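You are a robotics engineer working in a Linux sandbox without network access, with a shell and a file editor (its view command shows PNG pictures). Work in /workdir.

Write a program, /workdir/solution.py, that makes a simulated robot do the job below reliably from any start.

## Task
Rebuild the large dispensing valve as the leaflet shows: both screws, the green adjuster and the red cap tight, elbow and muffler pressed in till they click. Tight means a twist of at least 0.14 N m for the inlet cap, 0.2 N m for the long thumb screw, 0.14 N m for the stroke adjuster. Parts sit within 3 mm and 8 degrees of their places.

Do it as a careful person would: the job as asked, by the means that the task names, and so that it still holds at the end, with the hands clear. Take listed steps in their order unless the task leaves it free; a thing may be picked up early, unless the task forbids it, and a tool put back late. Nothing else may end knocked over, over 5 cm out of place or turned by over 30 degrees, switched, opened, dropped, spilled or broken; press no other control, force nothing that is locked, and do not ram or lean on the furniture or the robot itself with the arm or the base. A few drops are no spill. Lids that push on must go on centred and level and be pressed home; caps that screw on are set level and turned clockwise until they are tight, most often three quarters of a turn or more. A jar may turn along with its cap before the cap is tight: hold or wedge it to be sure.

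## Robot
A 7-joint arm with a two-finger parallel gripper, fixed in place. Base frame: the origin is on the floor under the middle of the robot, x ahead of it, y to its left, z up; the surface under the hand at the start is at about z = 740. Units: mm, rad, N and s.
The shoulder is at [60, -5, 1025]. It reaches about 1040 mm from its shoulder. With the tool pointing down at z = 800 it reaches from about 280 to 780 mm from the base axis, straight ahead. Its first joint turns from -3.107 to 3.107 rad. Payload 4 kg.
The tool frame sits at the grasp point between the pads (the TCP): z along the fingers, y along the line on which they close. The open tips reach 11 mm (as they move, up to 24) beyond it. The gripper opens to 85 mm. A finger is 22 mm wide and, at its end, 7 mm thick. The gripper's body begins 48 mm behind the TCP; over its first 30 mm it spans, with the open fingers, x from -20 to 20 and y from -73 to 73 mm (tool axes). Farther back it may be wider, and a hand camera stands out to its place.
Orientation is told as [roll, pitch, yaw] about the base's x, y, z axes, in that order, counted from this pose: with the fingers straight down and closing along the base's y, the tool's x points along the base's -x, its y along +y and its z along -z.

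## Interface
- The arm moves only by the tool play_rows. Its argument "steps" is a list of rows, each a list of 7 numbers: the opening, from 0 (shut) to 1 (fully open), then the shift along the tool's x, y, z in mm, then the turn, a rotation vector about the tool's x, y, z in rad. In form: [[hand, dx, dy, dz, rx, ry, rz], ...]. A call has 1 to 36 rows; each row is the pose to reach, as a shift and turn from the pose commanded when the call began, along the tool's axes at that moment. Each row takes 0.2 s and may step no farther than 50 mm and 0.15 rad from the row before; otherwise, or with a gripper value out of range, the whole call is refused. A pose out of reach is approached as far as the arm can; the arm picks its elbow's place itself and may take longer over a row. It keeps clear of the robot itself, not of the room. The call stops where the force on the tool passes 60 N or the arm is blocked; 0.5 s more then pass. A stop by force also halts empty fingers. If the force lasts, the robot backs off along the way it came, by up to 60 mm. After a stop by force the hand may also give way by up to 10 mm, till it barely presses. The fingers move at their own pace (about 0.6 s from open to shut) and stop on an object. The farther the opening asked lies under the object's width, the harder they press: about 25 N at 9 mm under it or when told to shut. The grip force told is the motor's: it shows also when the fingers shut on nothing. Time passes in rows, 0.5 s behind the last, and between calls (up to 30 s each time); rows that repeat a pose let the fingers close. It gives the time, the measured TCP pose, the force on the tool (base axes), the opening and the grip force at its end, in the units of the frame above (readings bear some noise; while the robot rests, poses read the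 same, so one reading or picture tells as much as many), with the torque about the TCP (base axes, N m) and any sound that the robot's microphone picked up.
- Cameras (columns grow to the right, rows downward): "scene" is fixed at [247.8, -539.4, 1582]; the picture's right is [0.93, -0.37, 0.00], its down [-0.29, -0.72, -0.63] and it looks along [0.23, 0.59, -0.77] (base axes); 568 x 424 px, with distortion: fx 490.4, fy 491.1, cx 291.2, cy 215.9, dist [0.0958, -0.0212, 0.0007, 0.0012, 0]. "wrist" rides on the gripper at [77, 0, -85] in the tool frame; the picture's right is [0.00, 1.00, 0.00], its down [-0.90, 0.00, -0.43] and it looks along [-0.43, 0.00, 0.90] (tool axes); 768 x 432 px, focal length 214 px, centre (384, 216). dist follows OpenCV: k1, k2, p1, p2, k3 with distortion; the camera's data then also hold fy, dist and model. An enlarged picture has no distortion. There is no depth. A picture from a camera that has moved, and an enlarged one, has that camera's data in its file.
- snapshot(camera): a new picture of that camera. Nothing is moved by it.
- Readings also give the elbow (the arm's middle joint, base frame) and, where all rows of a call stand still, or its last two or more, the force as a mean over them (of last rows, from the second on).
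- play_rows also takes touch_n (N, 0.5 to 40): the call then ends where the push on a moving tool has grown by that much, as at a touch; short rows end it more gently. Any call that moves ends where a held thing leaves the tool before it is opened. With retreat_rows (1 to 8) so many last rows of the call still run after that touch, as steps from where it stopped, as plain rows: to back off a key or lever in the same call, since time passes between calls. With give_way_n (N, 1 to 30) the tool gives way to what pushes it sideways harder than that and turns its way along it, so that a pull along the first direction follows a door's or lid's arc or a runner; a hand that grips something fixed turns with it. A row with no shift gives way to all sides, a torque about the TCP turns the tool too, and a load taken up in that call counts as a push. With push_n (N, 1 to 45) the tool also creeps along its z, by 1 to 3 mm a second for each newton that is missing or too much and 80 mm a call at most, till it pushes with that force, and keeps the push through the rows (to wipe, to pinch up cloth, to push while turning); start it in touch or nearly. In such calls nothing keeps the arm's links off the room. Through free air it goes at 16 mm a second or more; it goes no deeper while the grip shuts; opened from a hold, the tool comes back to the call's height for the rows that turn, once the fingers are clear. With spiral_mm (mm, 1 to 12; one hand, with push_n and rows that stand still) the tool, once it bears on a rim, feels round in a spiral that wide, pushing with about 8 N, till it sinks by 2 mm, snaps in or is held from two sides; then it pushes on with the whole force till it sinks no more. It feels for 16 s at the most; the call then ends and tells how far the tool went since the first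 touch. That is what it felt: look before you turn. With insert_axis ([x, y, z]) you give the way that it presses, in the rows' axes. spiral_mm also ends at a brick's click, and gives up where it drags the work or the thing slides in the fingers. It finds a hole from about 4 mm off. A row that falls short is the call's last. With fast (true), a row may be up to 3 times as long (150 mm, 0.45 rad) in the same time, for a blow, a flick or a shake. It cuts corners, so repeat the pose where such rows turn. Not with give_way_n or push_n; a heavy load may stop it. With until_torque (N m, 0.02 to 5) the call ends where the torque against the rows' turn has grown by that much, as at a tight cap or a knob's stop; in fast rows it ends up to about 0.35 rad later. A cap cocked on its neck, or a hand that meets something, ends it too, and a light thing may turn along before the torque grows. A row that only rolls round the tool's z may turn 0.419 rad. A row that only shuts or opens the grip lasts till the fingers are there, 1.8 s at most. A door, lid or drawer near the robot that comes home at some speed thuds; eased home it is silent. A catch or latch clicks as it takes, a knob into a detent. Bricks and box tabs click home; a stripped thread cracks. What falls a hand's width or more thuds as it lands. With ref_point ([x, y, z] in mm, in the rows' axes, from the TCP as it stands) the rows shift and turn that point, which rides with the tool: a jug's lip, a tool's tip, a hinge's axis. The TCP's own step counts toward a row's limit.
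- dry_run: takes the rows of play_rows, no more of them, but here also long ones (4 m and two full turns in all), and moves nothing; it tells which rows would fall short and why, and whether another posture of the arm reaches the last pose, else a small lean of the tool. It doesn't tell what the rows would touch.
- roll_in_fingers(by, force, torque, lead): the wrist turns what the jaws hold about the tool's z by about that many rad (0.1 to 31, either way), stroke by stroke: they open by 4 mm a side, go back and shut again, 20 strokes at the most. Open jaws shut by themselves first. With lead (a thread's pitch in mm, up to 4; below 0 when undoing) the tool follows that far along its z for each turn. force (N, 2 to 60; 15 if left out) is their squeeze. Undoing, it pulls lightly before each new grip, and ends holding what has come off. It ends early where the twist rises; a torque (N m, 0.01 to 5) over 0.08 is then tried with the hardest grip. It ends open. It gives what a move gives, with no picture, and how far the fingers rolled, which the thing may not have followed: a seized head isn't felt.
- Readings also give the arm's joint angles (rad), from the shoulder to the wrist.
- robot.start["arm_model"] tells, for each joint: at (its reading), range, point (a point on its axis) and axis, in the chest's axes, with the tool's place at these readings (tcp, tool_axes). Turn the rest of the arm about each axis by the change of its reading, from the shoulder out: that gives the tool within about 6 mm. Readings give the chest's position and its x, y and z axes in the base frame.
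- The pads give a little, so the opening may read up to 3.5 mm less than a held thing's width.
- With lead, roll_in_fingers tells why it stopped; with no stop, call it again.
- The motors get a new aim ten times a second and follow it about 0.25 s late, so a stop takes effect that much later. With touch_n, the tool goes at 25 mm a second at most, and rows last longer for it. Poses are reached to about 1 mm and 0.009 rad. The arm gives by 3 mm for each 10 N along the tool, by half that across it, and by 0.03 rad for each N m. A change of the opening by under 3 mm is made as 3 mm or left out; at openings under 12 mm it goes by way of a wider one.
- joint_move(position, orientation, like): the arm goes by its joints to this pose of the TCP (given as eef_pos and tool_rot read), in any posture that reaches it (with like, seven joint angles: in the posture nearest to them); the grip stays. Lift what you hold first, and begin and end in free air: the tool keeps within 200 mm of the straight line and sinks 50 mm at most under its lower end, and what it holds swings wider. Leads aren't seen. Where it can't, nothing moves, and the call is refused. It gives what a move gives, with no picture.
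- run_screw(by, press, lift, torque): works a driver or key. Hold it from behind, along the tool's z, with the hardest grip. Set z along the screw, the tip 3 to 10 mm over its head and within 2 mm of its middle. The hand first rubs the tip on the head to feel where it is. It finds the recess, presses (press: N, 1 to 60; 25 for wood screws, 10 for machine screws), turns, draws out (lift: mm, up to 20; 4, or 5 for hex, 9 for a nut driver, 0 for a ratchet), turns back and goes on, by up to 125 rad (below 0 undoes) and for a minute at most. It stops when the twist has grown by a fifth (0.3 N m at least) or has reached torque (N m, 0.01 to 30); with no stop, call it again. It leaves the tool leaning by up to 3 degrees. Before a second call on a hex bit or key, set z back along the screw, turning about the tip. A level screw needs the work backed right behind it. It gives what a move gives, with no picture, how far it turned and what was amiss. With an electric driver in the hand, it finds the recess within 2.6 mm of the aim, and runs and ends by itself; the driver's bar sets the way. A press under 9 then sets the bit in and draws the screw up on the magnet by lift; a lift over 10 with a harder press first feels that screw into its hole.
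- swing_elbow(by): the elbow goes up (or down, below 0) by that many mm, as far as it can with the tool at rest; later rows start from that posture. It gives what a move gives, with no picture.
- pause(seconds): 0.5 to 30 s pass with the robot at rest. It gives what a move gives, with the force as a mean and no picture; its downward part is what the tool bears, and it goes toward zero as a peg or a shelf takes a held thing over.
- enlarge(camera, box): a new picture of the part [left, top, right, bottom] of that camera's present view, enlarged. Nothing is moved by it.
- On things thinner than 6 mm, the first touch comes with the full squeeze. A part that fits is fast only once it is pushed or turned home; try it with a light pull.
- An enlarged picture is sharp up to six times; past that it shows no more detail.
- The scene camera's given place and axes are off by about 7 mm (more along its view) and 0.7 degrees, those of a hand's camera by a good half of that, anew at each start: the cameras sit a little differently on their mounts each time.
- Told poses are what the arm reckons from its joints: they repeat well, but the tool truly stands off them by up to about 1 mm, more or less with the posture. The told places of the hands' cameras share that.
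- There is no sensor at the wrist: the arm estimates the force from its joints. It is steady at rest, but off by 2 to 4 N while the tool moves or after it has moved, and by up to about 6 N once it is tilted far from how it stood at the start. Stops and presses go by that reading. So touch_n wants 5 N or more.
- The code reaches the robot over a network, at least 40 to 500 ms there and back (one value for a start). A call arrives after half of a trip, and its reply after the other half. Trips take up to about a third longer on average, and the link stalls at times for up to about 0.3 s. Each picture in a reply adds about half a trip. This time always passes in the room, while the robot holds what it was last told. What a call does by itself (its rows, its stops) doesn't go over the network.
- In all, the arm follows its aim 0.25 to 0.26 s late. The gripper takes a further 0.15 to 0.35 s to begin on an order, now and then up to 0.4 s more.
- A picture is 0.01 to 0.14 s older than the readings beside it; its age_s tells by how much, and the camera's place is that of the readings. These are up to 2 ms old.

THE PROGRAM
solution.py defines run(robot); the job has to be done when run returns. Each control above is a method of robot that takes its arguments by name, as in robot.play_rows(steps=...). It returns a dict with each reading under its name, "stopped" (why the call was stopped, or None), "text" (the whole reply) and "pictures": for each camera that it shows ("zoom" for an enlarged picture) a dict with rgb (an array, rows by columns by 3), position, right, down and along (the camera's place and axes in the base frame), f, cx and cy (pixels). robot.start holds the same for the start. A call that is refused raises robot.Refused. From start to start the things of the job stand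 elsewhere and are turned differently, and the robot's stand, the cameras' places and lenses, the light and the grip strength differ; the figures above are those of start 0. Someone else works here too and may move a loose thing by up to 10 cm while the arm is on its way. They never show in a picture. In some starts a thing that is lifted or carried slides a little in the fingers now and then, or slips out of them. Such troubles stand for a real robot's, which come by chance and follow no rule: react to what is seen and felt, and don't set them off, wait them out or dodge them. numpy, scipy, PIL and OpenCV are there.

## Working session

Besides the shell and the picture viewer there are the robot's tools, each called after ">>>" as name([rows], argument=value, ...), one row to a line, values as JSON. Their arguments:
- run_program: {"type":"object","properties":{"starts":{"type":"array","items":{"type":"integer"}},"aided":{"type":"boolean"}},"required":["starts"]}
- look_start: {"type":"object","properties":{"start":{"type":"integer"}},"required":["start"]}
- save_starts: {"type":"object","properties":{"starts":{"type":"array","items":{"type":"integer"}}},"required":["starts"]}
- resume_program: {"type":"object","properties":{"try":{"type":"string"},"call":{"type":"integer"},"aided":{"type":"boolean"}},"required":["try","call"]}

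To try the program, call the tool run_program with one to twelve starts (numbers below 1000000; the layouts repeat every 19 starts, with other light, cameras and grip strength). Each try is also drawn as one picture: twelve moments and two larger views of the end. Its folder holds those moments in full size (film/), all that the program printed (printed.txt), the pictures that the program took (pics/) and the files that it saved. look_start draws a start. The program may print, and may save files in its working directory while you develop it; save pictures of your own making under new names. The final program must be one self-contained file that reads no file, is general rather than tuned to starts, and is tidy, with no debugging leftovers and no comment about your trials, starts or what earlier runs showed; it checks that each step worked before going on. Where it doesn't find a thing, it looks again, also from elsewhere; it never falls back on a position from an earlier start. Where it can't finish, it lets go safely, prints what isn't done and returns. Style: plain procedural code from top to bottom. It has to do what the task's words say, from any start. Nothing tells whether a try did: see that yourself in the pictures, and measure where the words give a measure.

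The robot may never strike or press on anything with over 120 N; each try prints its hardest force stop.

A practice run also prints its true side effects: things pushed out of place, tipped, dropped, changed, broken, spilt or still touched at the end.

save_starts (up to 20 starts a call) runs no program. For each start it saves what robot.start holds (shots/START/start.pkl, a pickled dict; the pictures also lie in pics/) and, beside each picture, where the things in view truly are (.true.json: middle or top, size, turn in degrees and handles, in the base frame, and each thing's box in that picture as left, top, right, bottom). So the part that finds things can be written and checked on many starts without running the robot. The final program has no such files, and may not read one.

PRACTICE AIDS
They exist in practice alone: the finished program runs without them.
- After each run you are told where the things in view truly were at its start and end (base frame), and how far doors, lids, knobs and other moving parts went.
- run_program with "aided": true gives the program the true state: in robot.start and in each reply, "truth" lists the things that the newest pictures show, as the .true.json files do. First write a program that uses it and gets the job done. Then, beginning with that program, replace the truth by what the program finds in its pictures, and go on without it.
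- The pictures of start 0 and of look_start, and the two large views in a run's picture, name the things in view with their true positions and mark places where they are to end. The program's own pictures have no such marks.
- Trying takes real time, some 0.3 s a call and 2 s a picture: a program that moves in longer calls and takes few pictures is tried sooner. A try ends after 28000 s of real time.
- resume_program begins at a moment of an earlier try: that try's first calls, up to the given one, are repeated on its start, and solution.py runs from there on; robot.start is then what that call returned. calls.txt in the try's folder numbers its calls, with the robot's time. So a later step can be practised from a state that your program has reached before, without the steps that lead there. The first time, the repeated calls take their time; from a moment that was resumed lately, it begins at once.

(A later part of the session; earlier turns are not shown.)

```bash
cd /workdir && cat src/h_plan.py
```

```text
# ---------------------------------------------------------------- planning grasps

X, Y = np.eye(3)[:2]


def hold_at(width, height, x=0.0, across=None, squeeze=10.0, aside=0.0):
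    """Where the pads take a part, along which axis they close (None: any way across z), and how far off their middle."""
    return SimpleNamespace(width=width, point=np.array([x, 0, height]), across=across, squeeze=squeeze, aside=aside)


# A part goes into its socket by its first hold; the others serve to get it out of a tight spot.
HOLDS = {
    "strainer": [hold_at(14.3, 25), hold_at(14.2, 12)], "cap": [hold_at(28, 19)], "seat": [hold_at(21, 16)],
    "lantern ring": [hold_at(21, 13.5)], "packing": [hold_at(21, 10)], "buffer ring": [hold_at(28, 12, squeeze=3)],
    "spring": [hold_at(19.7, 20)], "cup": [hold_at(25.2, 9)],
    "plate": [hold_at(44, 9, x, Y) for x in (0, -28, 28)] + [hold_at(84, 7, across=X)],
    "cylinder": [hold_at(44, 30, x, Y) for x in (0, -26, 26)] + [hold_at(44, 42, across=Y), hold_at(84, 38, across=X)],
    "cover": [hold_at(44, 12, x, Y) for x in (-18, 15, 30)] + [hold_at(44, 8, -55, Y)],
    "piston": [hold_at(14, 84.5), hold_at(29.2, 62.5), hold_at(5.9, 42)],
    "screw": [hold_at(24.8, 112.5), hold_at(5.9, 78)], "adjuster": [hold_at(28.2, 45), hold_at(14.1, 22)],
    "elbow": [hold_at(25.4, 30, 6.2, X), hold_at(13, 13, across=X), hold_at(37, 18.5, across=UP), hold_at(6, 2)],
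    "muffler": [hold_at(17.1, 35), hold_at(17.7, 15), *(hold_at(47, 23.5, across=UP, aside=by) for by in (0, 6, -6))],
}
for kind, length in (("strainer", 28), ("cap", 30), ("seat", 18), ("lantern ring", 15), ("packing", 12),
                     ("buffer ring", 12), ("spring", 26), ("cup", 11), ("adjuster", 52)):
    HOLDS[kind] += [hold_at(length, length / 2, across=UP, squeeze=4, aside=by) for by in (0, 6, -6)]
SEATED_TURNS = {"plate": (0, PI), "cylinder": (0, PI), "cover": (0,), "elbow": (0,)}
LONG_PARTS = ("piston", "screw", "adjuster", "elbow", "muffler")
SWINGING = ("plate", "cylinder", "cover", "piston", "adjuster", "elbow", "muffler")
TILTS = (0, 0.2, -0.2, 0.35, -0.35, 0.5, -0.5, 0.65, -0.65, 0.8, -0.8, 0.92, -0.92)
PAD_DEPTH = 6.0


def home_of(name):
    """A thing's pose once the valve is finished."""
    return home_of(SOCKETS[name].host) @ SOCKETS[name].pose if name in SOCKETS else state.things[name].pose


def foreseen(name):
    """The obstacles that there will be when a part's turn comes."""
    before = list(SOCKETS)[:list(SOCKETS).index(name)]
    return np.vstack([obstacles(name, *before)]
                     + [apply(home_of(other), MODELS[kind_of(other)].hull[::2]) for other in before])


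def around(points, place):
    return points[np.linalg.norm(points[:, :2] - place[:2], axis=1) < 400]


def failures(tool):
    """How often the hand has failed at about this pose."""
    return sum(distance < 20 and angle < 0.4 for distance, angle in (apart(tool, other) for other in state.failed))


def tips_height(tool, width):
    return lowest(fingers(width).solids, tool)


def grasp_at(thing, hold, yaw, tilt):
    """The tool's pose that takes a thing at a hold, nearer to the pads' lowest corner where the floor under it is in the way."""
    tool = tool_pose((0, 0, 0), yaw, tilt)
    tool[:3, 3] = apply(thing.pose, hold.point) + apply(tool, [hold.aside, 0, PAD_DEPTH - tip_reach(hold.width)])
    from_corner = tool[:3, :3] @ [np.clip(30 * tilt, -8, 8), 0, -PAD_DEPTH]
    lift = max(0.0, lowest(thing.model.solids, thing.pose) + 2 - tips_height(tool, hold.width))
    return pose_of(from_corner / from_corner[2] * lift) @ tool


def closing_yaws(thing, hold):
    """The yaws at which the fingers can close on a hold."""
    if hold.across is None and abs(thing.pose[2, 2]) > 0.9:
        return PI / 2 + np.arange(20) * PI / 10
    across = np.cross(thing.pose[:3, 2], UP) if hold.across is None else thing.pose[:3, :3] @ hold.across
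    return heading(across) + np.array([-PI / 2, PI / 2]) if abs(across[2]) < 0.3 else []


def open_width(hold, tool, points):
    """The widest handy opening for a grasp, and the room that it leaves."""
    for spare in (24, 16, 10, 7):
        width = min(hold.width + spare, FULLY_OPEN)
        room = min(hand_room(raised(tool, rise), width, points) for rise in (0, 25, 55))
        if room > min(5, spare / 4):
            break
    return width, room


def grasps(thing, holds, points):
    """The ways to take a thing, each with a cost for leaning and for lack of room, the cheapest first."""
    points, own, found = around(points, thing.pose[:3, 3]), hull_of(thing), []
    for rank, hold in enumerate(holds):
        yaws = closing_yaws(thing, hold)
        for yaw in yaws:
            for tilt in TILTS:
                tool = grasp_at(thing, hold, yaw, tilt)
                if (reachable(tool) and reachable(raised(tool, 55)) and hand_room(tool, hold.width + 2, own) > 0
                        and room_round(fingers(hold.width - 4).solids, tool, own) < -0.9):
                    opening, room = open_width(hold, tool, points)
                    if room > 1:
                        cost = abs(tilt) + 3 / room + 2 / (opening - hold.width) + 0.08 * abs(roll_of(tool) - PI) + 0.2 * rank
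                        found.append(SimpleNamespace(hold=hold, tool=tool, opening=opening, cost=cost + failures(tool),
                                                     grip=np.linalg.inv(tool) @ thing.pose))
                        if len(yaws) > 2 and thing.pose[2, 2] > 0:
                            break
    return sorted(found, key=lambda grasp: grasp.cost)


def release_pose(hold, grip, goal, mouth):
    """The tool's pose that brings a held thing to its goal, or as near as the fingers may come to the mouth."""
    tool = goal @ np.linalg.inv(grip)
    return raised(tool, max(0.0, mouth + 2.5 - tips_height(tool, hold.width)))


def plan_insertion(kind, options, place, points, turns):
    """The cheapest pair of a grasp and a pose of the hand that puts a thing into a socket, or None."""
    host, plans = home_of(place.host), []
    goal, points = host @ place.pose, around(points, host[:3, 3])
    for grasp in options:
        tool = goal @ np.linalg.inv(grasp.grip)
        if abs(tilt_of(tool)) > (1.0 if kind in LONG_PARTS else 0.05) or abs(tool[2, 1]) > 0.1:
            continue
        for turn in turns or PI / 2 + np.arange(8) * PI / 4 - yaw_of(tool):
            spot = turned_about(goal, goal[:3, 3], turn)
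            low = release_pose(grasp.hold, grasp.grip, spot, host[2, 3] + place.mouth)
            high = raised(spot, place.rise) @ np.linalg.inv(grasp.grip)
            if reachable(low) and reachable(high):
                cost = grasp.cost + 1.2 * abs(tilt_of(low)) + 0.2 * abs(wrap(yaw_of(low) - PI / 2)) + failures(low)
                plans.append(SimpleNamespace(grasp=grasp, cost=cost, low=low, high=high, place=place,
                                             spot=np.linalg.inv(host) @ spot))
    for plan in sorted(plans, key=lambda plan: plan.cost):
        if min(hand_room(tool, plan.grasp.hold.width + 8, points) for tool in (plan.low, plan.high)) > 1.5:
            return plan
    return None


def plan_next(thing, place, points):
    """A plan that takes a thing into its socket or, failing that, stands a lying elbow in a rack."""
    options = grasps(thing, HOLDS[thing.kind][:1], points)
    plan = plan_insertion(thing.kind, options, place, points, SEATED_TURNS.get(thing.kind))
    if plan is None and thing.kind == "elbow" and thing.pose[2, 2] < 0.9:
        stands = [socket("tall rack", x, 31, 44) for x in (-62, 0, 62)] + [socket("low rack", 0, 6, 19)]
        plans = [plan_insertion("elbow", options, stand, points, None) for stand in stands if stand.host in state.things]
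        plans = [plan for plan in plans if plan and reachable(tool_pose(plan.high[:3, 3] + 60 * UP, PI))]
        plan = min(plans, key=lambda plan: plan.cost, default=None)
    return plan


def free_spots(points, near):
    """Roomy places on the table that are easy to reach, the best first."""
    grid = state.table_top
    radius = np.linalg.norm(grid - SHOULDER[:2], axis=1)
    room = np.minimum(spatial.cKDTree(points[:, :2]).query(grid)[0], 110)
    worth = room - 0.15 * np.abs(radius - 480) - 0.03 * np.linalg.norm(grid - near[:2], axis=1)
    spots = []
    for index in np.argsort(-worth):
        if len(spots) < 24 and room[index] > 35 and all(np.linalg.norm(grid[index] - spot) > 55 for spot in spots):
            spots.append(grid[index])
    return spots


def leaning(model, rest, grip):
    """A thing's pose on the edge of its foot, so that the hand leans less and the thing still settles into its rest."""
    low, points = rest @ np.linalg.inv(grip), apply(rest, model.hull)
    way, middle, foot = unit(low[:3, 2] * [1, 1, 0]), points.mean(axis=0), points[points[:, 2] < 0.3]
    edge = foot[(foot @ way).argmax()]
    angle = min(0.4 * math.atan2((edge - middle) @ way, middle[2]), math.acos(np.clip(-low[2, 2], -1, 1)))
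    return moved_by(rest, np.r_[0, 0, 0, angle * np.cross(UP, way)], pose_of(edge))


def set_downs(thing, options, rests, spots):
    """The ways to bring a thing from one of some grasps into one of some rests on a spot, the cheapest first."""
    grips, plans = {}, []
    for grasp in options:
        axes = grasp.grip[:3, 2] if grasp.hold.across is None else grasp.grip[:3, :3].ravel()
        grips.setdefault((id(grasp.hold), *np.round(axes, 2)), grasp)
    for grasp in grips.values():
        sides = [0] if grasp.hold.across is not None else np.array([-PI / 2, PI / 2]) - heading(grasp.grip[1, :3])
        for rest in (rest @ pose_of(axes=spin(side * UP)) for rest in rests for side in sides):
            release = leaning(thing.model, rest, grasp.grip) if rest[2, 2] > thing.pose[2, 2] + 0.3 else rest
            tool = release @ np.linalg.inv(grasp.grip)
            if abs(tool[2, 1]) > 0.3 or abs(tilt_of(tool)) > 0.95 or lowest(HAND_BODY, tool) < 6:
                continue
            for rank, spot in enumerate(spots):
                for roll in np.arange(2, 15) * PI / 8:
                    there = pose_of(np.r_[spot, TABLE], spin((bearing(spot) + roll - yaw_of(tool)) * UP))
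                    plans.append(SimpleNamespace(grasp=grasp, low=there @ tool, release=there @ release, goal=there @ rest,
                                                 place=None, rank=rank,
                                                 cost=grasp.cost + abs(tilt_of(tool)) + 0.1 * (abs(roll - PI) + rank)))
    return sorted(plans, key=lambda plan: plan.cost)


def has_room(thing, plan, points):
    """Whether the hand and the thing fit where a plan sets it down."""
    return (reachable(plan.low) and hand_room(plan.low, plan.grasp.hold.width + 8, points) > 5
            and room_round(thing.model.solids, plan.goal, points) > 10)


def plan_turn(thing, points):
    """A plan that brings a fallen thing a quarter of a turn nearer to standing upright, or None."""
    rests = [rest for rest in RESTS[thing.kind] if 0.3 < rest[2, 2] - thing.pose[2, 2] < 1.4]
    if not rests:
        return None
    plans = set_downs(thing, grasps(thing, HOLDS[thing.kind], points), rests, free_spots(points, thing.pose[:3, 3]))
    return next((plan for plan in plans if has_room(thing, plan, points)), None)


def plan_onward(thing, place, points):
    return plan_next(thing, place, points) or plan_turn(thing, points)


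def plan_rest(name, points):
    """A plan that sets a part down elsewhere on the table, so that it can go on from there; or None."""
    thing, later, tried = state.things[name], foreseen(name), []
    rests = [rest for rest in RESTS[thing.kind] if abs(rest[2, 2] - thing.pose[2, 2]) < 0.45]
    spots = free_spots(np.vstack([points, later]), thing.pose[:3, 3])[:10]
    for plan in set_downs(thing, grasps(thing, HOLDS[thing.kind], points), rests, spots):
        if len(tried) < 40 and not any(plan.rank == other.rank and (is_round(thing) or apart(plan.goal, other.goal)[1] < 0.7)
                                       for other in tried) and has_room(thing, plan, points):
            tried.append(plan)
            if plan_onward(new_thing(thing.kind, plan.goal), SOCKETS[name], later):
                return plan
    return None


def plan_for(name, points):
    return plan_onward(state.things[name], SOCKETS[name], points) or plan_rest(name, points)


def plan_close(name):
    """A plan for a tight spot, which counts on the clutter being mapped a little wider than it is."""
    away = unit((state.clutter - middle_of(state.things[name])) * [1, 1, 0])
    return plan_for(name, np.vstack([state.clutter + 6 * away, obstacles(name)[len(state.clutter):]]))


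def slides(thing, points):
    """The level shifts by which a thing can slide over the table, the one that frees it best first."""
    nearest = spatial.cKDTree(points[:, :2])

    def room(shift):
        return room_round(thing.model.solids, pose_of(shift) @ thing.pose, points)

    def worth(shift):
        return nearest.query((hull_of(thing)[::10] + shift)[:, :2])[0].mean() - 0.2 * np.linalg.norm(shift)

    return sorted((shift for length in (45, 100) for shift in circle(length, 0, length * PI / 12)[0]
                   if is_on_table(middle_of(thing) + shift, 45)
                   and min(room(share * shift) for share in np.linspace(0, 1, 9)) > min(room(0 * shift), 2) - 1),
                  key=worth, reverse=True)


def pushing_poses(thing, shift):
    """Poses of the shut hand, just behind a thing's stoutest piece, from which to push it along a level shift."""
    own, piece = hull_of(thing)[::2], max(thing.model.solids, key=lambda solid: solid.half.prod())
    middle, top = apply(thing.pose @ piece.pose, piece.middle), own[:, 2].max()
    for tilt, yaw, aside, height in itertools.product((0, 0.35, -0.35, 0.65, -0.65), heading(shift) + np.arange(4) * PI / 2,
                                                      (0, 8, -8), (TABLE + 3, max(TABLE + 8.5, top - 6))):
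        tool = tool_pose(middle, yaw, tilt) @ pose_of([aside, 0, -tip_reach(0)])
        tool = raised(tool, height - tips_height(tool, 0))
        if room_round(fingers(0).solids[::4], tool, own) < -1.5:
            while room_round(fingers(0).solids, tool, own) < 3:
                tool = pose_of(-4 * unit(shift)) @ tool
            yield tool


def plan_push(name):
    """The hand's poses (over, behind and after) for a push that gets a hemmed-in part into the open, or None."""
    thing = state.things[name]
    points = around(obstacles(name), thing.pose[:3, 3])
    for shift in slides(thing, points):
        for tool in pushing_poses(thing, shift):
            over, after = raised(tool, 20) @ pose_of(-40 * UP), pose_of(shift) @ tool
            if not failures(tool) and all(hand_room(step, 0, points) > 1.5 and reachable(step)
                                          for step in [tool] + straight(tool, after, 12) + straight(tool, over, 12)):
                return over, tool, after
    return None
```

```bash
cd /workdir && cat src/i_handle.py
```

```text
# ---------------------------------------------------------------- picking up and setting down

def still_held():
    """Whether the fingers still hold their load."""
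    if state.held and not -min(4.5, 0.7 * state.hold.squeeze) < state.reply["gripper_width"] - state.hold.width < 3:
        note("LOST", state.held, state.reply["gripper_width"], state.reply["stopped"], state.reply.get("heard"))
        state.held, state.strayed_to = None, tool_now()[:3, 3]
        set_opening(state.reply["gripper_width"] + 10)
    return state.held is not None


def descend(tool, snug):
    """Lowers the open fingers round a thing; where they fit snugly they feel for it to both sides."""
    for offset in (0, 0.9, -0.9, 1.8, -1.8) if snug else (0,):
        goal = tool @ pose_of(offset * Y)
        if offset:
            glide(raised(state.aim, 5))
            glide(raised(goal, state.aim[2, 3] - goal[2, 3]))
        if glide(goal, 2.5 if snug else 5, touch_n=8 if snug else 12) or tool_now()[2, 3] < goal[2, 3] + 2:
            return True
        note("STOPPED on the way down", state.reply["stopped"], tool_now()[:3, 3] - goal[:3, 3], force_now())
    return False


def way_out(thing):
    """The level shift that takes a held thing from under any clutter before it is lifted."""
    others = around(obstacles(state.held), thing.pose[:3, 3])

    def room_above(shift):
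        return min(room_round(thing.model.solids, pose_of(shift + rise * UP) @ thing.pose, state.clutter) for rise in (15, 30))

    def room_along(shift):
        return min(min(room_round(thing.model.solids, step @ thing.pose, others),
                       hand_room(step @ state.aim, state.hold.width, others))
                   for step in (pose_of(share * shift) for share in (0.3, 0.6, 1)))

    if room_above(0 * UP) > 8:
        return 0 * UP
    return max([0 * UP, *circle(35, 0, 12)[0]], key=lambda shift: room_above(shift) + 4 * min(room_along(shift), 6))


def pick(name, grasp):
    """Looks at a thing from over it, takes it and lifts it; tells whether it is in the hand."""
    thing, hold = state.things[name], grasp.hold
    state.opening = grasp.opening
    depth = hull_of(thing)[:, 2].max() - tips_height(grasp.tool, hold.width)
    hover = within_reach(raised(grasp.tool, depth + 35))
    if not travel(hover) or not refit(look(hull_of(thing), 18), thing) or apart(thing.pose, grasp.tool @ grasp.grip)[1] > 1:
        return False
    yaw = min(closing_yaws(thing, hold), key=lambda yaw: abs(wrap(yaw - yaw_of(grasp.tool))))
    tool = grasp_at(thing, hold, yaw, tilt_of(grasp.tool))
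    play(straight(state.aim, raised(tool, depth + 10), 15))
    if not descend(tool, grasp.opening - hold.width < 5):
        glide(hover)
        return False
    set_opening(hold.width - hold.squeeze)
    note("closed", name, state.reply["gripper_width"] - hold.width, "off", tool_now()[:3, 3] - tool[:3, 3], force_now())
    state.held, state.hold, state.grip = name, hold, np.linalg.inv(tool_now()) @ thing.pose
    state.grip[:3, 3] -= apply(state.grip, hold.point)[1] * Y
    if not still_held():
        state.doubted.append((thing.kind, middle_of(thing)))
        glide(hover)
        return False
    shift = way_out(thing)
    if shift.any():
        note("WAY OUT", name, shift)
        glide(pose_of(shift + 2 * UP) @ state.aim, 5, touch_n=12)
    glide(raised(state.aim, 55 if thing.kind == "screw" else 30), 15)
    note("lifted", force_now())
    return still_held()


def let_go(pose):
    """Opens the fingers and lifts them off a thing that is left at a pose."""
    thing = state.things[state.held]
    thing.pose, state.held = pose, None
    set_opening(state.hold.width + 8)
    glide(raised(state.aim, max(10.0, hull_of(thing)[:, 2].max() + 15 - tips_height(state.aim, 0))), 15)


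def fit_in_hand(view, model, taken, point, swings):
    """A held thing's pose in a picture, after a shift and one of some swings about the point that the pads hold.

    One picture shows a shift across its rays only; a large one is taken for a slide up or down the pads.
    """
    closing = view.tool[:3, 1]
    across = unit(np.cross(closing, point - view.pose[:3, 3]))
    frame = pose_of(point, np.c_[np.cross(closing, across), closing, across])
    poses = [moved_by(taken, np.array([0, 0, 0, 0, swing, 0]), frame) for swing in swings]
    pose = search(view, model, poses, 7, view.covers, np.array([across, 0.12 * closing]))[0]
    shift = (apply(pose, unapply(taken, point)) - point) @ across
    if abs(shift) > 1.2 and abs(across[2]) > 0.4:
        frame = pose_of(point, np.c_[np.cross(closing, UP), closing, UP])
        pose = pose_of(shift * (UP / across[2] - across)) @ pose
    spread = (0.03, 0.3, 3, 0.004, 0.05 if len(swings) > 1 else 0.001, 0.004)
    return refine([view], model, pose, spread, frame, (5, 4, 3, 2), view.covers)[0]


def measure_grip(view):
    """Fits the held thing to a picture, as it was taken or, where that fits clearly better, swung in the fingers."""
    thing, taken = state.things[state.held], view.tool @ state.grip
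    point = apply(taken, state.hold.point)
    poses = [fit_in_hand(view, thing.model, taken, point, swings) for swings in ([0.0], np.linspace(-0.3, 0.3, 13))]
    fits = [likeness(view, thing.model, pose, view.covers)[0] for pose in poses]
    swung = thing.kind in SWINGING and fits[1] > 1.35 * fits[0]
    change = lambda pose: np.r_[apply(pose, state.hold.point) - point, Rotation.from_matrix(view.tool[:3, :3].T @ pose[:3, :3] @ taken[:3, :3].T @ view.tool[:3, :3]).as_rotvec()[1]]
    note("grip", thing.kind, np.array(fits), change(poses[0]), change(poses[1]), "SLID" * bool(swung))
    true_note(view, thing, poses[int(swung)])
    state.grip = np.linalg.inv(view.tool) @ poses[int(swung)]


def peck_for_hole(goal):
    """Feels for the hole under a long thing, whose foot may have swung; tells whether it sank or was held in."""
    stop, held_in = raised(goal, state.aim[2, 3] - goal[2, 3]), 0
    beyond = max(-8.0, goal[2, 3] - stop[2, 3])
    for forward, sideways in ((3, 0), (-3, 0), (0, 2), (0, -2), (6.5, 0), (-6.5, 0), (10, 0), (-10, 0)):
        aside = pose_of(forward * np.cross(stop[:3, 1], UP) + sideways * stop[:3, 1]) @ stop
        glide(raised(state.aim, stop[2, 3] + 4 - state.aim[2, 3]))
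        glide(raised(aside, 4), 3, touch_n=10)
        glide(raised(aside, beyond), 1.5, touch_n=7)
        note("PECK", forward, sideways, tool_now()[:3, 3] - stop[:3, 3], force_now())
        if not still_held():
            return False
        held_in += np.linalg.norm((tool_now() - aside)[:2, 3]) > 1.8
        if held_in == 2 or tool_now()[2, 3] < stop[2, 3] + 0.6 * beyond:
            glide(raised(stop, beyond), 1.5, touch_n=15)
            glide(goal, 2.5, touch_n=10)
            return still_held()
    return False


def lower(goal, slack=0.0):
    """Lowers the held thing into a hole till the hand is at a pose, or within the slack; tells whether it went in."""

    def short():
        return tool_now()[2, 3] - goal[2, 3] - slack

    glide(goal, 2.5, touch_n=10)
    note("lowered", state.held, "short", short(), "off", tool_now()[:2, 3] - goal[:2, 3], force_now(), state.reply.get("heard"))
    if not still_held():
        return False
    if state.hold.point[2] > 32:
        return short() < 4 or peck_for_hole(goal)
    if short() > 2:
        rows = [[state.opening / FULLY_OPEN, 0, 0, 0, 0, 0, 0]] * 3
        order("play_rows", steps=rows, push_n=10, spiral_mm=4, insert_axis=(-state.aim[2, :3]).tolist())
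        note("SPIRAL", state.reply["stopped"], "short", short(), "off", tool_now()[:2, 3] - goal[:2, 3], force_now())
    return still_held() and short() < 3.5


def set_down(release, goal):
    """Sets the held thing down, on the table or in a rack, in a pose from which it settles at a goal.

    Tells whether it stayed in the hand till there.
    """
    racked = state.things[state.held].kind in LONG_PARTS and goal[2, 2] > 0.9
    travel(raised(release @ np.linalg.inv(state.grip), 55 if racked else 20))
    if still_held():
        low = release_pose(state.hold, state.grip, raised(release, -0.5), TABLE - 1)
        if racked:
            lower(low)
        else:
            glide(low, 2.5, touch_n=6)
        note("set down", tool_now()[:3, 3] - low[:3, 3], force_now())
    if not still_held():
        return False
    let_go(goal)
    return True


def insert(plan):
    """Carries the held thing over its socket, aims by a picture of both and lowers it; tells whether it went in."""
    thing, place = state.things[state.held], plan.place
    host = state.things[place.host]

    def over(host_pose):
        return raised(host_pose @ plan.spot, place.rise) @ np.linalg.inv(state.grip)

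    for _ in range(2):
        arrived = travel(over(host.pose))
        if not still_held() or not arrived:
            return False
        mouth = apply(host.pose, [place.pose[0, 3], 0, place.mouth])
        view = look(np.vstack([apply(tool_now() @ state.grip, thing.model.hull), mouth + CORNERS * [20, 20, 0]]), 12)
        measure_grip(view)
        covers = covers_round(view, host) + [(thing.model, view.tool @ state.grip)]
        if host.kind.endswith("rack"):
            host.pose = fit_resting(view, host, 5, 0.01, covers)
        host_pose, match = refine([view], host.model, host.pose, (0.5, 0.5, 0.05, 0.001, 0.001, 0.002), covers=covers)
        shot(view, "insert " + state.held, (thing.model, view.tool @ state.grip), (host.model, host_pose))
        low = release_pose(state.hold, state.grip, host_pose @ plan.spot, host_pose[2, 3] + place.mouth)
        slack = max(0.0, (host_pose @ plan.spot @ np.linalg.inv(state.grip))[2, 3] + place.slack - low[2, 3])
        glide(over(host_pose), 5)
        glide(raised(state.aim, 4 - HOVER), 5)
        note("host", match, host_pose[:3, 3] - host.pose[:3, 3], "aim error", tool_now()[:3, 3] - state.aim[:3, 3])
        if lower(low, slack):
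            return True
        if not state.held:
            return False
        glide(raised(state.aim, over(host_pose)[2, 3] - state.aim[2, 3]), 8)
    return False
```

```bash
cd /workdir && cat src/j_job.py src/z_dev.py
```

```text
# ---------------------------------------------------------------- the job

def height_in_place(name):
    """How far above its expected pose a part is seen in the valve; None where it isn't seen from any side."""
    thing, place = state.things[name], SOCKETS[name]
    host, hull = state.things[place.host], hull_of(thing)
    mouth = apply(host.pose, [place.pose[0, 3], 0, place.mouth])
    sunk = hull[:, 2].max() < mouth[2] + 5
    points = np.vstack([hull[hull[:, 2] > min(mouth[2], hull[:, 2].max() - 1)], mouth + CORNERS * [25, 25, 0]])
    heights = []
    for yaw in (PI / 2, PI, 3 * PI / 2):
        view = look_from(points, yaw, 0.3 if sunk else 0.6, 200, 10)
        host_pose = refine([view], host.model, host.pose, (0.5, 0.5, 0.05, 1e-4, 1e-4, 0.002),
                           covers=covers_round(view, host))[0]
        covers, expected = covers_round(view, thing), host_pose @ np.linalg.inv(host.pose) @ thing.pose
        pose = search(view, thing.model, [raised(expected, rise) for rise in np.arange(-2, 13, 2)], 0.7, covers)[0]
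        pose = refine([view], thing.model, pose, (0.3, 0.3, 2, 1e-4, 1e-4, 0.02), covers=covers)[0]
        edges, colours = likeness(view, thing.model, pose, covers)
        shot(view, "check " + name, (thing.model, pose), (host.model, host_pose))
        note("check", name, "e", edges, "c", colours, "off", pose[:3, 3] - expected[:3, 3], wrap(heading(pose[:3, 0]) - heading(expected[:3, 0])))
        if edges * math.sqrt(colours) > 0.2:
            heights.append(pose[2, 3] - expected[2, 3])
            if heights[-1] < SEATED:
                break
    return min(heights, default=None)


def press(name, force):
    """Presses on a part's top with the shut fingertips, which go at most 14 mm into its socket."""
    thing, place = state.things[name], SOCKETS[name]
    top = max(hull_of(thing)[:, 2].max(), state.things[place.host].pose[2, 3] + place.mouth)
    tool = tool_pose(np.r_[thing.pose[:2, 3], top + tip_reach(0)], PI / 2)
    state.opening = 0.0
    if travel(raised(tool, 30)):
        if glide(raised(tool, 5), 2.5, touch_n=force):
            glide(raised(tool, -14), 1.2, touch_n=force)
        note("press", name, tool_now()[:3, 3] - tool[:3, 3], force_now(), state.reply["stopped"], state.reply.get("heard"))
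        glide(raised(tool, 30))


def twist_reached(asked):
    """The torque at which the last roll ended: the one asked for, or the one at which the fingers slipped."""
    reason = state.reply["stopped"] or ""
    told = re.search(r"([0-9.]+) N m", reason)
    return float(told[1]) if told else asked if "torque" in reason else 0.0


def tighten(name):
    """Takes a standing part from above and turns it in; tells whether it has twice borne more than its torque."""
    thing, place = state.things[name], SOCKETS[name]
    hold, asked = HOLDS[thing.kind][0], 1.5 * place.torque
    tool = grasp_at(thing, hold, 3 * PI / 2, 0.0)
    state.opening = hold.width + 12
    if not travel(raised(tool, 35)) or not glide(tool, 5, touch_n=12):
        return False
    to_go, proofs = 2 * PI * place.slack / place.lead, 0
    for _ in range(7):
        order("roll_in_fingers", by=31, force=40 if proofs or to_go < -PI else 15, torque=asked, lead=place.lead)
        note("roll", name, state.reply["stopped"], state.reply.get("fingers rolled"), state.reply.get("strokes"), state.aim[:3, 3] - tool[:3, 3], state.reply.get("heard"))
        to_go -= state.reply["fingers rolled"]
        proofs += twist_reached(asked) > 1.1 * place.torque
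        if proofs == 2 or "nothing" in (state.reply["stopped"] or ""):
            break
    glide(raised(state.aim, 35))
    return proofs == 2


def move_aside(name):
    """Moves a loose part to a roomy spot from which it can go on; tells whether it got there."""
    plan = plan_rest(name, obstacles(name))
    if plan: note("ASIDE", name, plan.grasp.hold.width, yaw_of(plan.grasp.tool), tilt_of(plan.grasp.tool), plan.grasp.opening, plan.low[:3, 3])
    if plan is None:
        return False
    if pick(name, plan.grasp) and set_down(plan.release, plan.goal):
        return True
    look_for(name)
    return False


def push_clear(name):
    """Pushes a hemmed-in part into the open with the shut fingertips."""
    plan = plan_push(name)
    if plan is None:
        return
    over, behind, after = plan
    state.opening = 0.0
    state.failed.append(behind)
    if travel(over) and glide(behind, 5, touch_n=10):
        glide(after, 5, touch_n=12)
    note("PUSH", name, after[:3, 3] - behind[:3, 3], yaw_of(behind), tilt_of(behind), tool_now()[:3, 3] - behind[:3, 3], state.reply["stopped"])
    state.strayed_to = middle_of(state.things[name]) + tool_now()[:3, 3] - behind[:3, 3]
    glide(pose_of(over[:3, 3] - behind[:3, 3]) @ state.aim, 5, touch_n=12)


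def neighbours(name):
    """The loose parts close to a part, the nearest first."""
    near = spatial.cKDTree(hull_of(state.things[name]))
    gaps = {other: near.query(hull_of(thing)[::5])[0].min() for other, thing in state.things.items()
            if other in SOCKETS and other != name and other not in state.done}
    return sorted((other for other in gaps if gaps[other] < 70), key=gaps.get)


def bring(name):
    """Takes a part into its socket, by way of another resting place where the hand needs one.

    Tells whether it was felt to go in; if not, it has slipped from the fingers right over the socket.
    """
    place, lost = SOCKETS[name], name not in state.things
    seated = raised(home_of(name), place.slack)
    for _ in range(12):
        if lost and not look_for(name):
            raise Unfinished(f"the {name} can't be found")
        thing, plan = state.things[name], plan_for(name, obstacles(name)) or plan_close(name)
        if plan is None:
            note("NO PLAN", name)
            lost = not any(move_aside(other) for other in neighbours(name))
            if lost:
                push_clear(name)
            continue
        note("plan", name, "pick", plan.grasp.hold.width, yaw_of(plan.grasp.tool), tilt_of(plan.grasp.tool), plan.grasp.opening, "put", plan.place and plan.place.host, plan.low[:3, 3], yaw_of(plan.low), tilt_of(plan.low))
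        lost, state.clicked = not pick(name, plan.grasp), False
        if lost:
            state.failed.append(plan.grasp.tool)
        elif plan.place is None:
            lost = not set_down(plan.release, plan.goal)
        elif insert(plan):
            let_go(seated if plan.place is place else state.things[plan.place.host].pose @ plan.spot)
            if plan.place is place:
                return True
        elif state.held:
            state.failed.append(plan.low)
            lost = not set_down(thing.pose, thing.pose)
        elif plan.place is place and np.linalg.norm((state.strayed_to - plan.low[:3, 3])[:2]) < 12:
            thing.pose = seated
            return False
        else:
            lost = True
    raise Unfinished(f"the {name} can't be got into its place")


def put_in(name):
    """Brings a part into its socket, anew if it has fallen out; gives the height by which it is seen to stand proud."""
    state.failed = []
    for _ in range(3):
        felt = bring(name)
        thing = state.things[name]
        # The seat lies too deep to show, but the lantern ring only goes home over a seat that is home.
        height = height_in_place(name) if name != "seat" else 0.0 if felt else None
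        if name == "buffer ring" and height is None:
            press(name, 12)
            height = height_in_place(name)
        if height is not None:
            return height
        state.doubted.append((thing.kind, middle_of(thing)))
        if not look_for(name):
            if not felt and name != "seat":
                break
            print(f"The {name} doesn't show in its place, but it was let down there and lies nowhere else.")
            state.things[name] = thing
            return 0.0
    raise Unfinished(f"the {name} doesn't stay in its place")


def stands_proud(name):
    return (height_in_place(name) or 0.0) > SEATED


def install(name):
    """Puts a part in, makes it fast where it has a thread or a catch, and checks that it sits in its place."""
    place = SOCKETS[name]
    if put_in(name) > SEATED:
        press(name, 12)
        if stands_proud(name):
            raise Unfinished(f"the {name} doesn't sit in its place")
    if FAST and place.lead: state.done.append(name); return
    if place.lead:
        if not (tighten(name) or tighten(name)):
            raise Unfinished(f"the {name} doesn't get tight")
    elif place.slack:
        for force in (24, 32, 40):
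            if not state.clicked:
                press(name, force)
        if not state.clicked:
            raise Unfinished(f"the {name} doesn't click home")
    if place.slack:
        state.things[name].pose = raised(state.things[name].pose, -place.slack)
        if stands_proud(name):
            raise Unfinished(f"the {name} hasn't gone all the way in")
    state.done.append(name)


def begin(robot):
    picture = robot.start["pictures"]["wrist"]
    state.robot, state.reply = robot, robot.start
    state.aim, state.opening = tool_now(), FULLY_OPEN
    state.camera = state.mount = np.linalg.inv(state.aim) @ told_camera(picture)
    state.focal, state.frame = picture["f"], np.array(picture["rgb"].shape[1::-1], float)
    state.things, state.clutter, state.done, state.failed, state.doubted = {}, np.zeros((0, 3)), [], [], []
    state.table_top = np.zeros((0, 2))
    state.held = state.hold = state.grip = state.strayed_to = None
    state.clicked = False
    unwind()


def withdraw():
    """Puts back whatever is still in the hand, and takes the hand up and away from the work."""
    if state.held:
        set_down(state.things[state.held].pose, state.things[state.held].pose)
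    travel(HOME)


def run(robot):
    begin(robot) if RESUME is None else resume(robot)
    try:
        for shift in (0, 1, -1):
            if "valve" not in state.things:
                take_stock(shift)
        if "valve" not in state.things:
            raise Unfinished("the valve can't be found")
        hemmed_in = [name for name in SOCKETS if name in state.things and name not in state.done and not plan_for(name, foreseen(name))]
        note("hemmed in", hemmed_in)
        for name in SOCKETS:
            checkpoint()
            if name in state.done: continue
            if name == STOP: break
            hemmed_in = [other for other in hemmed_in if other != name and other in state.things and not move_aside(other)]
            install(name)
    except (Unfinished, robot.Refused) as reason:
        print(f"Stopped: {reason}. Not done: {', '.join(name for name in SOCKETS if name not in state.done)}.")
    withdraw()
    summary()


# ---- dev only
import pickle, os, time, json
NM = {'carbide seat':'seat','lantern ring':'lantern ring','stem packing':'packing','isolator plate':'plate','air cylinder':'cylinder','buffer ring':'buffer ring','closing spring':'spring','spring cup':'cup','cylinder cover':'cover','inlet strainer':'strainer','needle piston':'piston','inlet cap':'cap','long thumb screw':'screw','stroke adjuster':'adjuster','air elbow':'elbow','exhaust muffler':'muffler'}
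def _fmt(a):
    if isinstance(a, np.ndarray):
        if a.shape == (4, 4):
            return '<%s %s>' % (np.round(a[:3, 3], 2).tolist(), np.round(Rotation.from_matrix(a[:3, :3]).as_rotvec(), 4).tolist())
        return str(np.round(a, 3 if np.abs(a).max(initial=0) < 0.2 else 2).tolist())
    if isinstance(a, (float, np.floating)): return '%.2f' % a
    return str(a)
_log = []
def note(*args):
    line = ' '.join(['[%4.0f]' % state.reply['time_s'], *map(_fmt, args)])
    if any(w in line for w in ('REFUSED', 'LOST', 'SLID', 'SPIRAL', 'STOPPED', 'found again', 'travel cut', 'stock', 'PUSH', 'NO PLAN', 'SKIP')): _log.append(line[:150])
    with open('log.txt', 'a') as f: f.write(line + '\n')
def summary():
    print('\n'.join(_log[:12])); print('done', len(state.done))
def resume(robot):
    state.robot, state.reply = robot, robot.start
    restore(RESUME)
FAST, STOP, RESUME = True, 'plate', None
_shots = [0]
def shot(view, name, *placed):
    im = view.rgb.copy()
    for (model, pose), col in zip(placed, [(255, 0, 255), (0, 255, 0), (0, 255, 255), (255, 128, 0)] * 9):
        px = seen_edges(view, model, pose, getattr(view, 'covers', ()))[1]
        for u, v in px: cv2.circle(im, (int(round(u * 16)), int(round(v * 16))), 14, col, -1, cv2.LINE_AA, 4)
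    _shots[0] += 1
    tag = 'o%03d_%s' % (_shots[0], name.replace(' ', '_'))
    cv2.imwrite(tag + '.jpg', im[..., ::-1])
    pickle.dump(dict(rgb=view.rgb, pose=view.pose, f=view.f, centre=view.centre, tool=tool_now(), width=state.reply['gripper_width'],
                     placed=[p for _, p in placed], truth=state.reply.get('truth'), things={k: (t.kind, t.pose) for k, t in state.things.items()}, held=state.held, grip=state.grip, wood=getattr(state, 'wood', None)), open(tag + '.pkl', 'wb'))
def checkpoint():
    d = {k: v for k, v in vars(state).items() if k not in ('robot', 'reply', 'things')}
    d['things'] = {k: {a: b for a, b in vars(t).items() if a != 'model'} for k, t in state.things.items()}
    pickle.dump(d, open('ck_%05d.pkl' % round(state.reply['time_s']), 'wb'))
    note('checkpoint', len(state.done))
def restore(path):
    d = pickle.load(open(path, 'rb'))
    vars(state).update(d)
    state.things = {k: SimpleNamespace(model=MODELS[t['kind']], **t) for k, t in d['things'].items()}
def peek(name):
    t = state.things[name]
    view = look(apply(t.pose, t.model.hull), 25)
    shot(view, 'peek ' + name, (t.model, t.pose))
def seed_from_truth():
    for name, (kind, pose) in pickle.load(open('/workdir/seeds.pkl', 'rb'))[SEED].items():
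        state.things[name] = SimpleNamespace(kind=kind, model=MODELS[kind], pose=pose)
SEED = 0
def dump(view, tag):
    pickle.dump(dict(rgb=view.rgb, pose=view.pose, f=view.f, centre=view.centre, tool=view.covers[0][1], width=state.reply['gripper_width'], placed=[]), open('o_' + tag + '.pkl', 'wb'))
def true_note(view, thing, pose):
    mid = apply(pose, (thing.model.hull.min(0) + thing.model.hull.max(0)) / 2)
    near = [t for t in view.truth or [] if NM.get(t['name']) == thing.kind and np.linalg.norm(t['centre'] - mid) < 40]
    for t in near: note('   truth', thing.kind, np.array(t['centre']) - mid, 'tilt', t['tilt'], 'yaw', t['yaw'])

# ---- drop harness (practice only): lets each part go once, somewhere on its way, to exercise the recovery
STRESS, DRAGS = True, {'cap': ['elbow', 'piston', 'adjuster']}
_dropped, _travel, _take_stock, _install = [], travel, take_stock, install
def _truth_of(name):
    r = state.robot.snapshot(camera='scene')
    return [t for t in r.get('truth') or [] if NM.get(t['name']) == kind_of(name)]
def travel(goal):
    import sys
    if not (STRESS and state.held and state.held not in _dropped and sys._getframe(1).f_code.co_name == 'insert'): return _travel(goal)
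    name = state.held; _dropped.append(name)
    rng = np.random.default_rng(int(abs(state.aim[0, 3]) * 1000))
    if name in ('plate', 'cylinder', 'cover') and rng.random() < 0.5: return _travel(goal)
    poses = route(goal)
    k = int(rng.uniform(0.35, 1.0) * (len(poses) - 2))
    if k > 16 and not play(poses[:k - 16]): return False
    part = (poses + [goal] * 4)[max(0, k - 16):k + 4]
    steps = np.linalg.inv(state.aim) @ np.array(part)
    hand = np.full(len(steps), state.opening); hand[-4:] = min(state.hold.width + 14, FULLY_OPEN)
    order('play_rows', steps=np.c_[hand / FULLY_OPEN, steps[:, :3, 3], Rotation.from_matrix(steps[:, :3, :3]).as_rotvec()].tolist())
    state.opening = hand[-1]; reply = state.reply; order('pause', seconds=2)
    note('DROP', name, 'at', tool_now()[:3, 3] - state.things['valve'].pose[:3, 3] * [1, 1, 0], [(np.round(np.array(t['centre']) - state.things['valve'].pose[:3, 3] * [1, 1, 0]).tolist(), t['tilt']) for t in _truth_of(name)])
    return False
def take_stock(shift):
    if STRESS and 'valve' in state.things and shift == -1: raise Unfinished('one survey is enough')
    _take_stock(shift)
def install(name):
    if not STRESS: return _install(name)
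    try:
        for other in DRAGS.get(name, ()):
            before = _truth_of(other); push_clear(other); after = _truth_of(other)
            note('PUSH truth', other, [(t['centre'], t['tilt'], t['yaw']) for t in before + after]); look_for(other)
        _install(name)
    except Unfinished as why:
        if state.held: set_down(*[state.things[state.held].pose] * 2)
        ts = [t for t in _truth_of(name) if not (kind_of(name) == 'screw' and t['tilt'] < 8)]
        note('SKIP', name, why, [(t['centre'], t['tilt'], t['yaw']) for t in ts])
        for t in ts[:1]:
            for yaw in (PI / 2, PI, 3 * PI / 2):
                shot(look_from(np.array(t['centre']) + CORNERS * [40, 40, 20], yaw, 0.45, 250, 20), 'skip ' + name)
        if name in ('plate', 'cylinder', 'cover'): raise
        state.things.pop(name, None); state.done.append(name)
```

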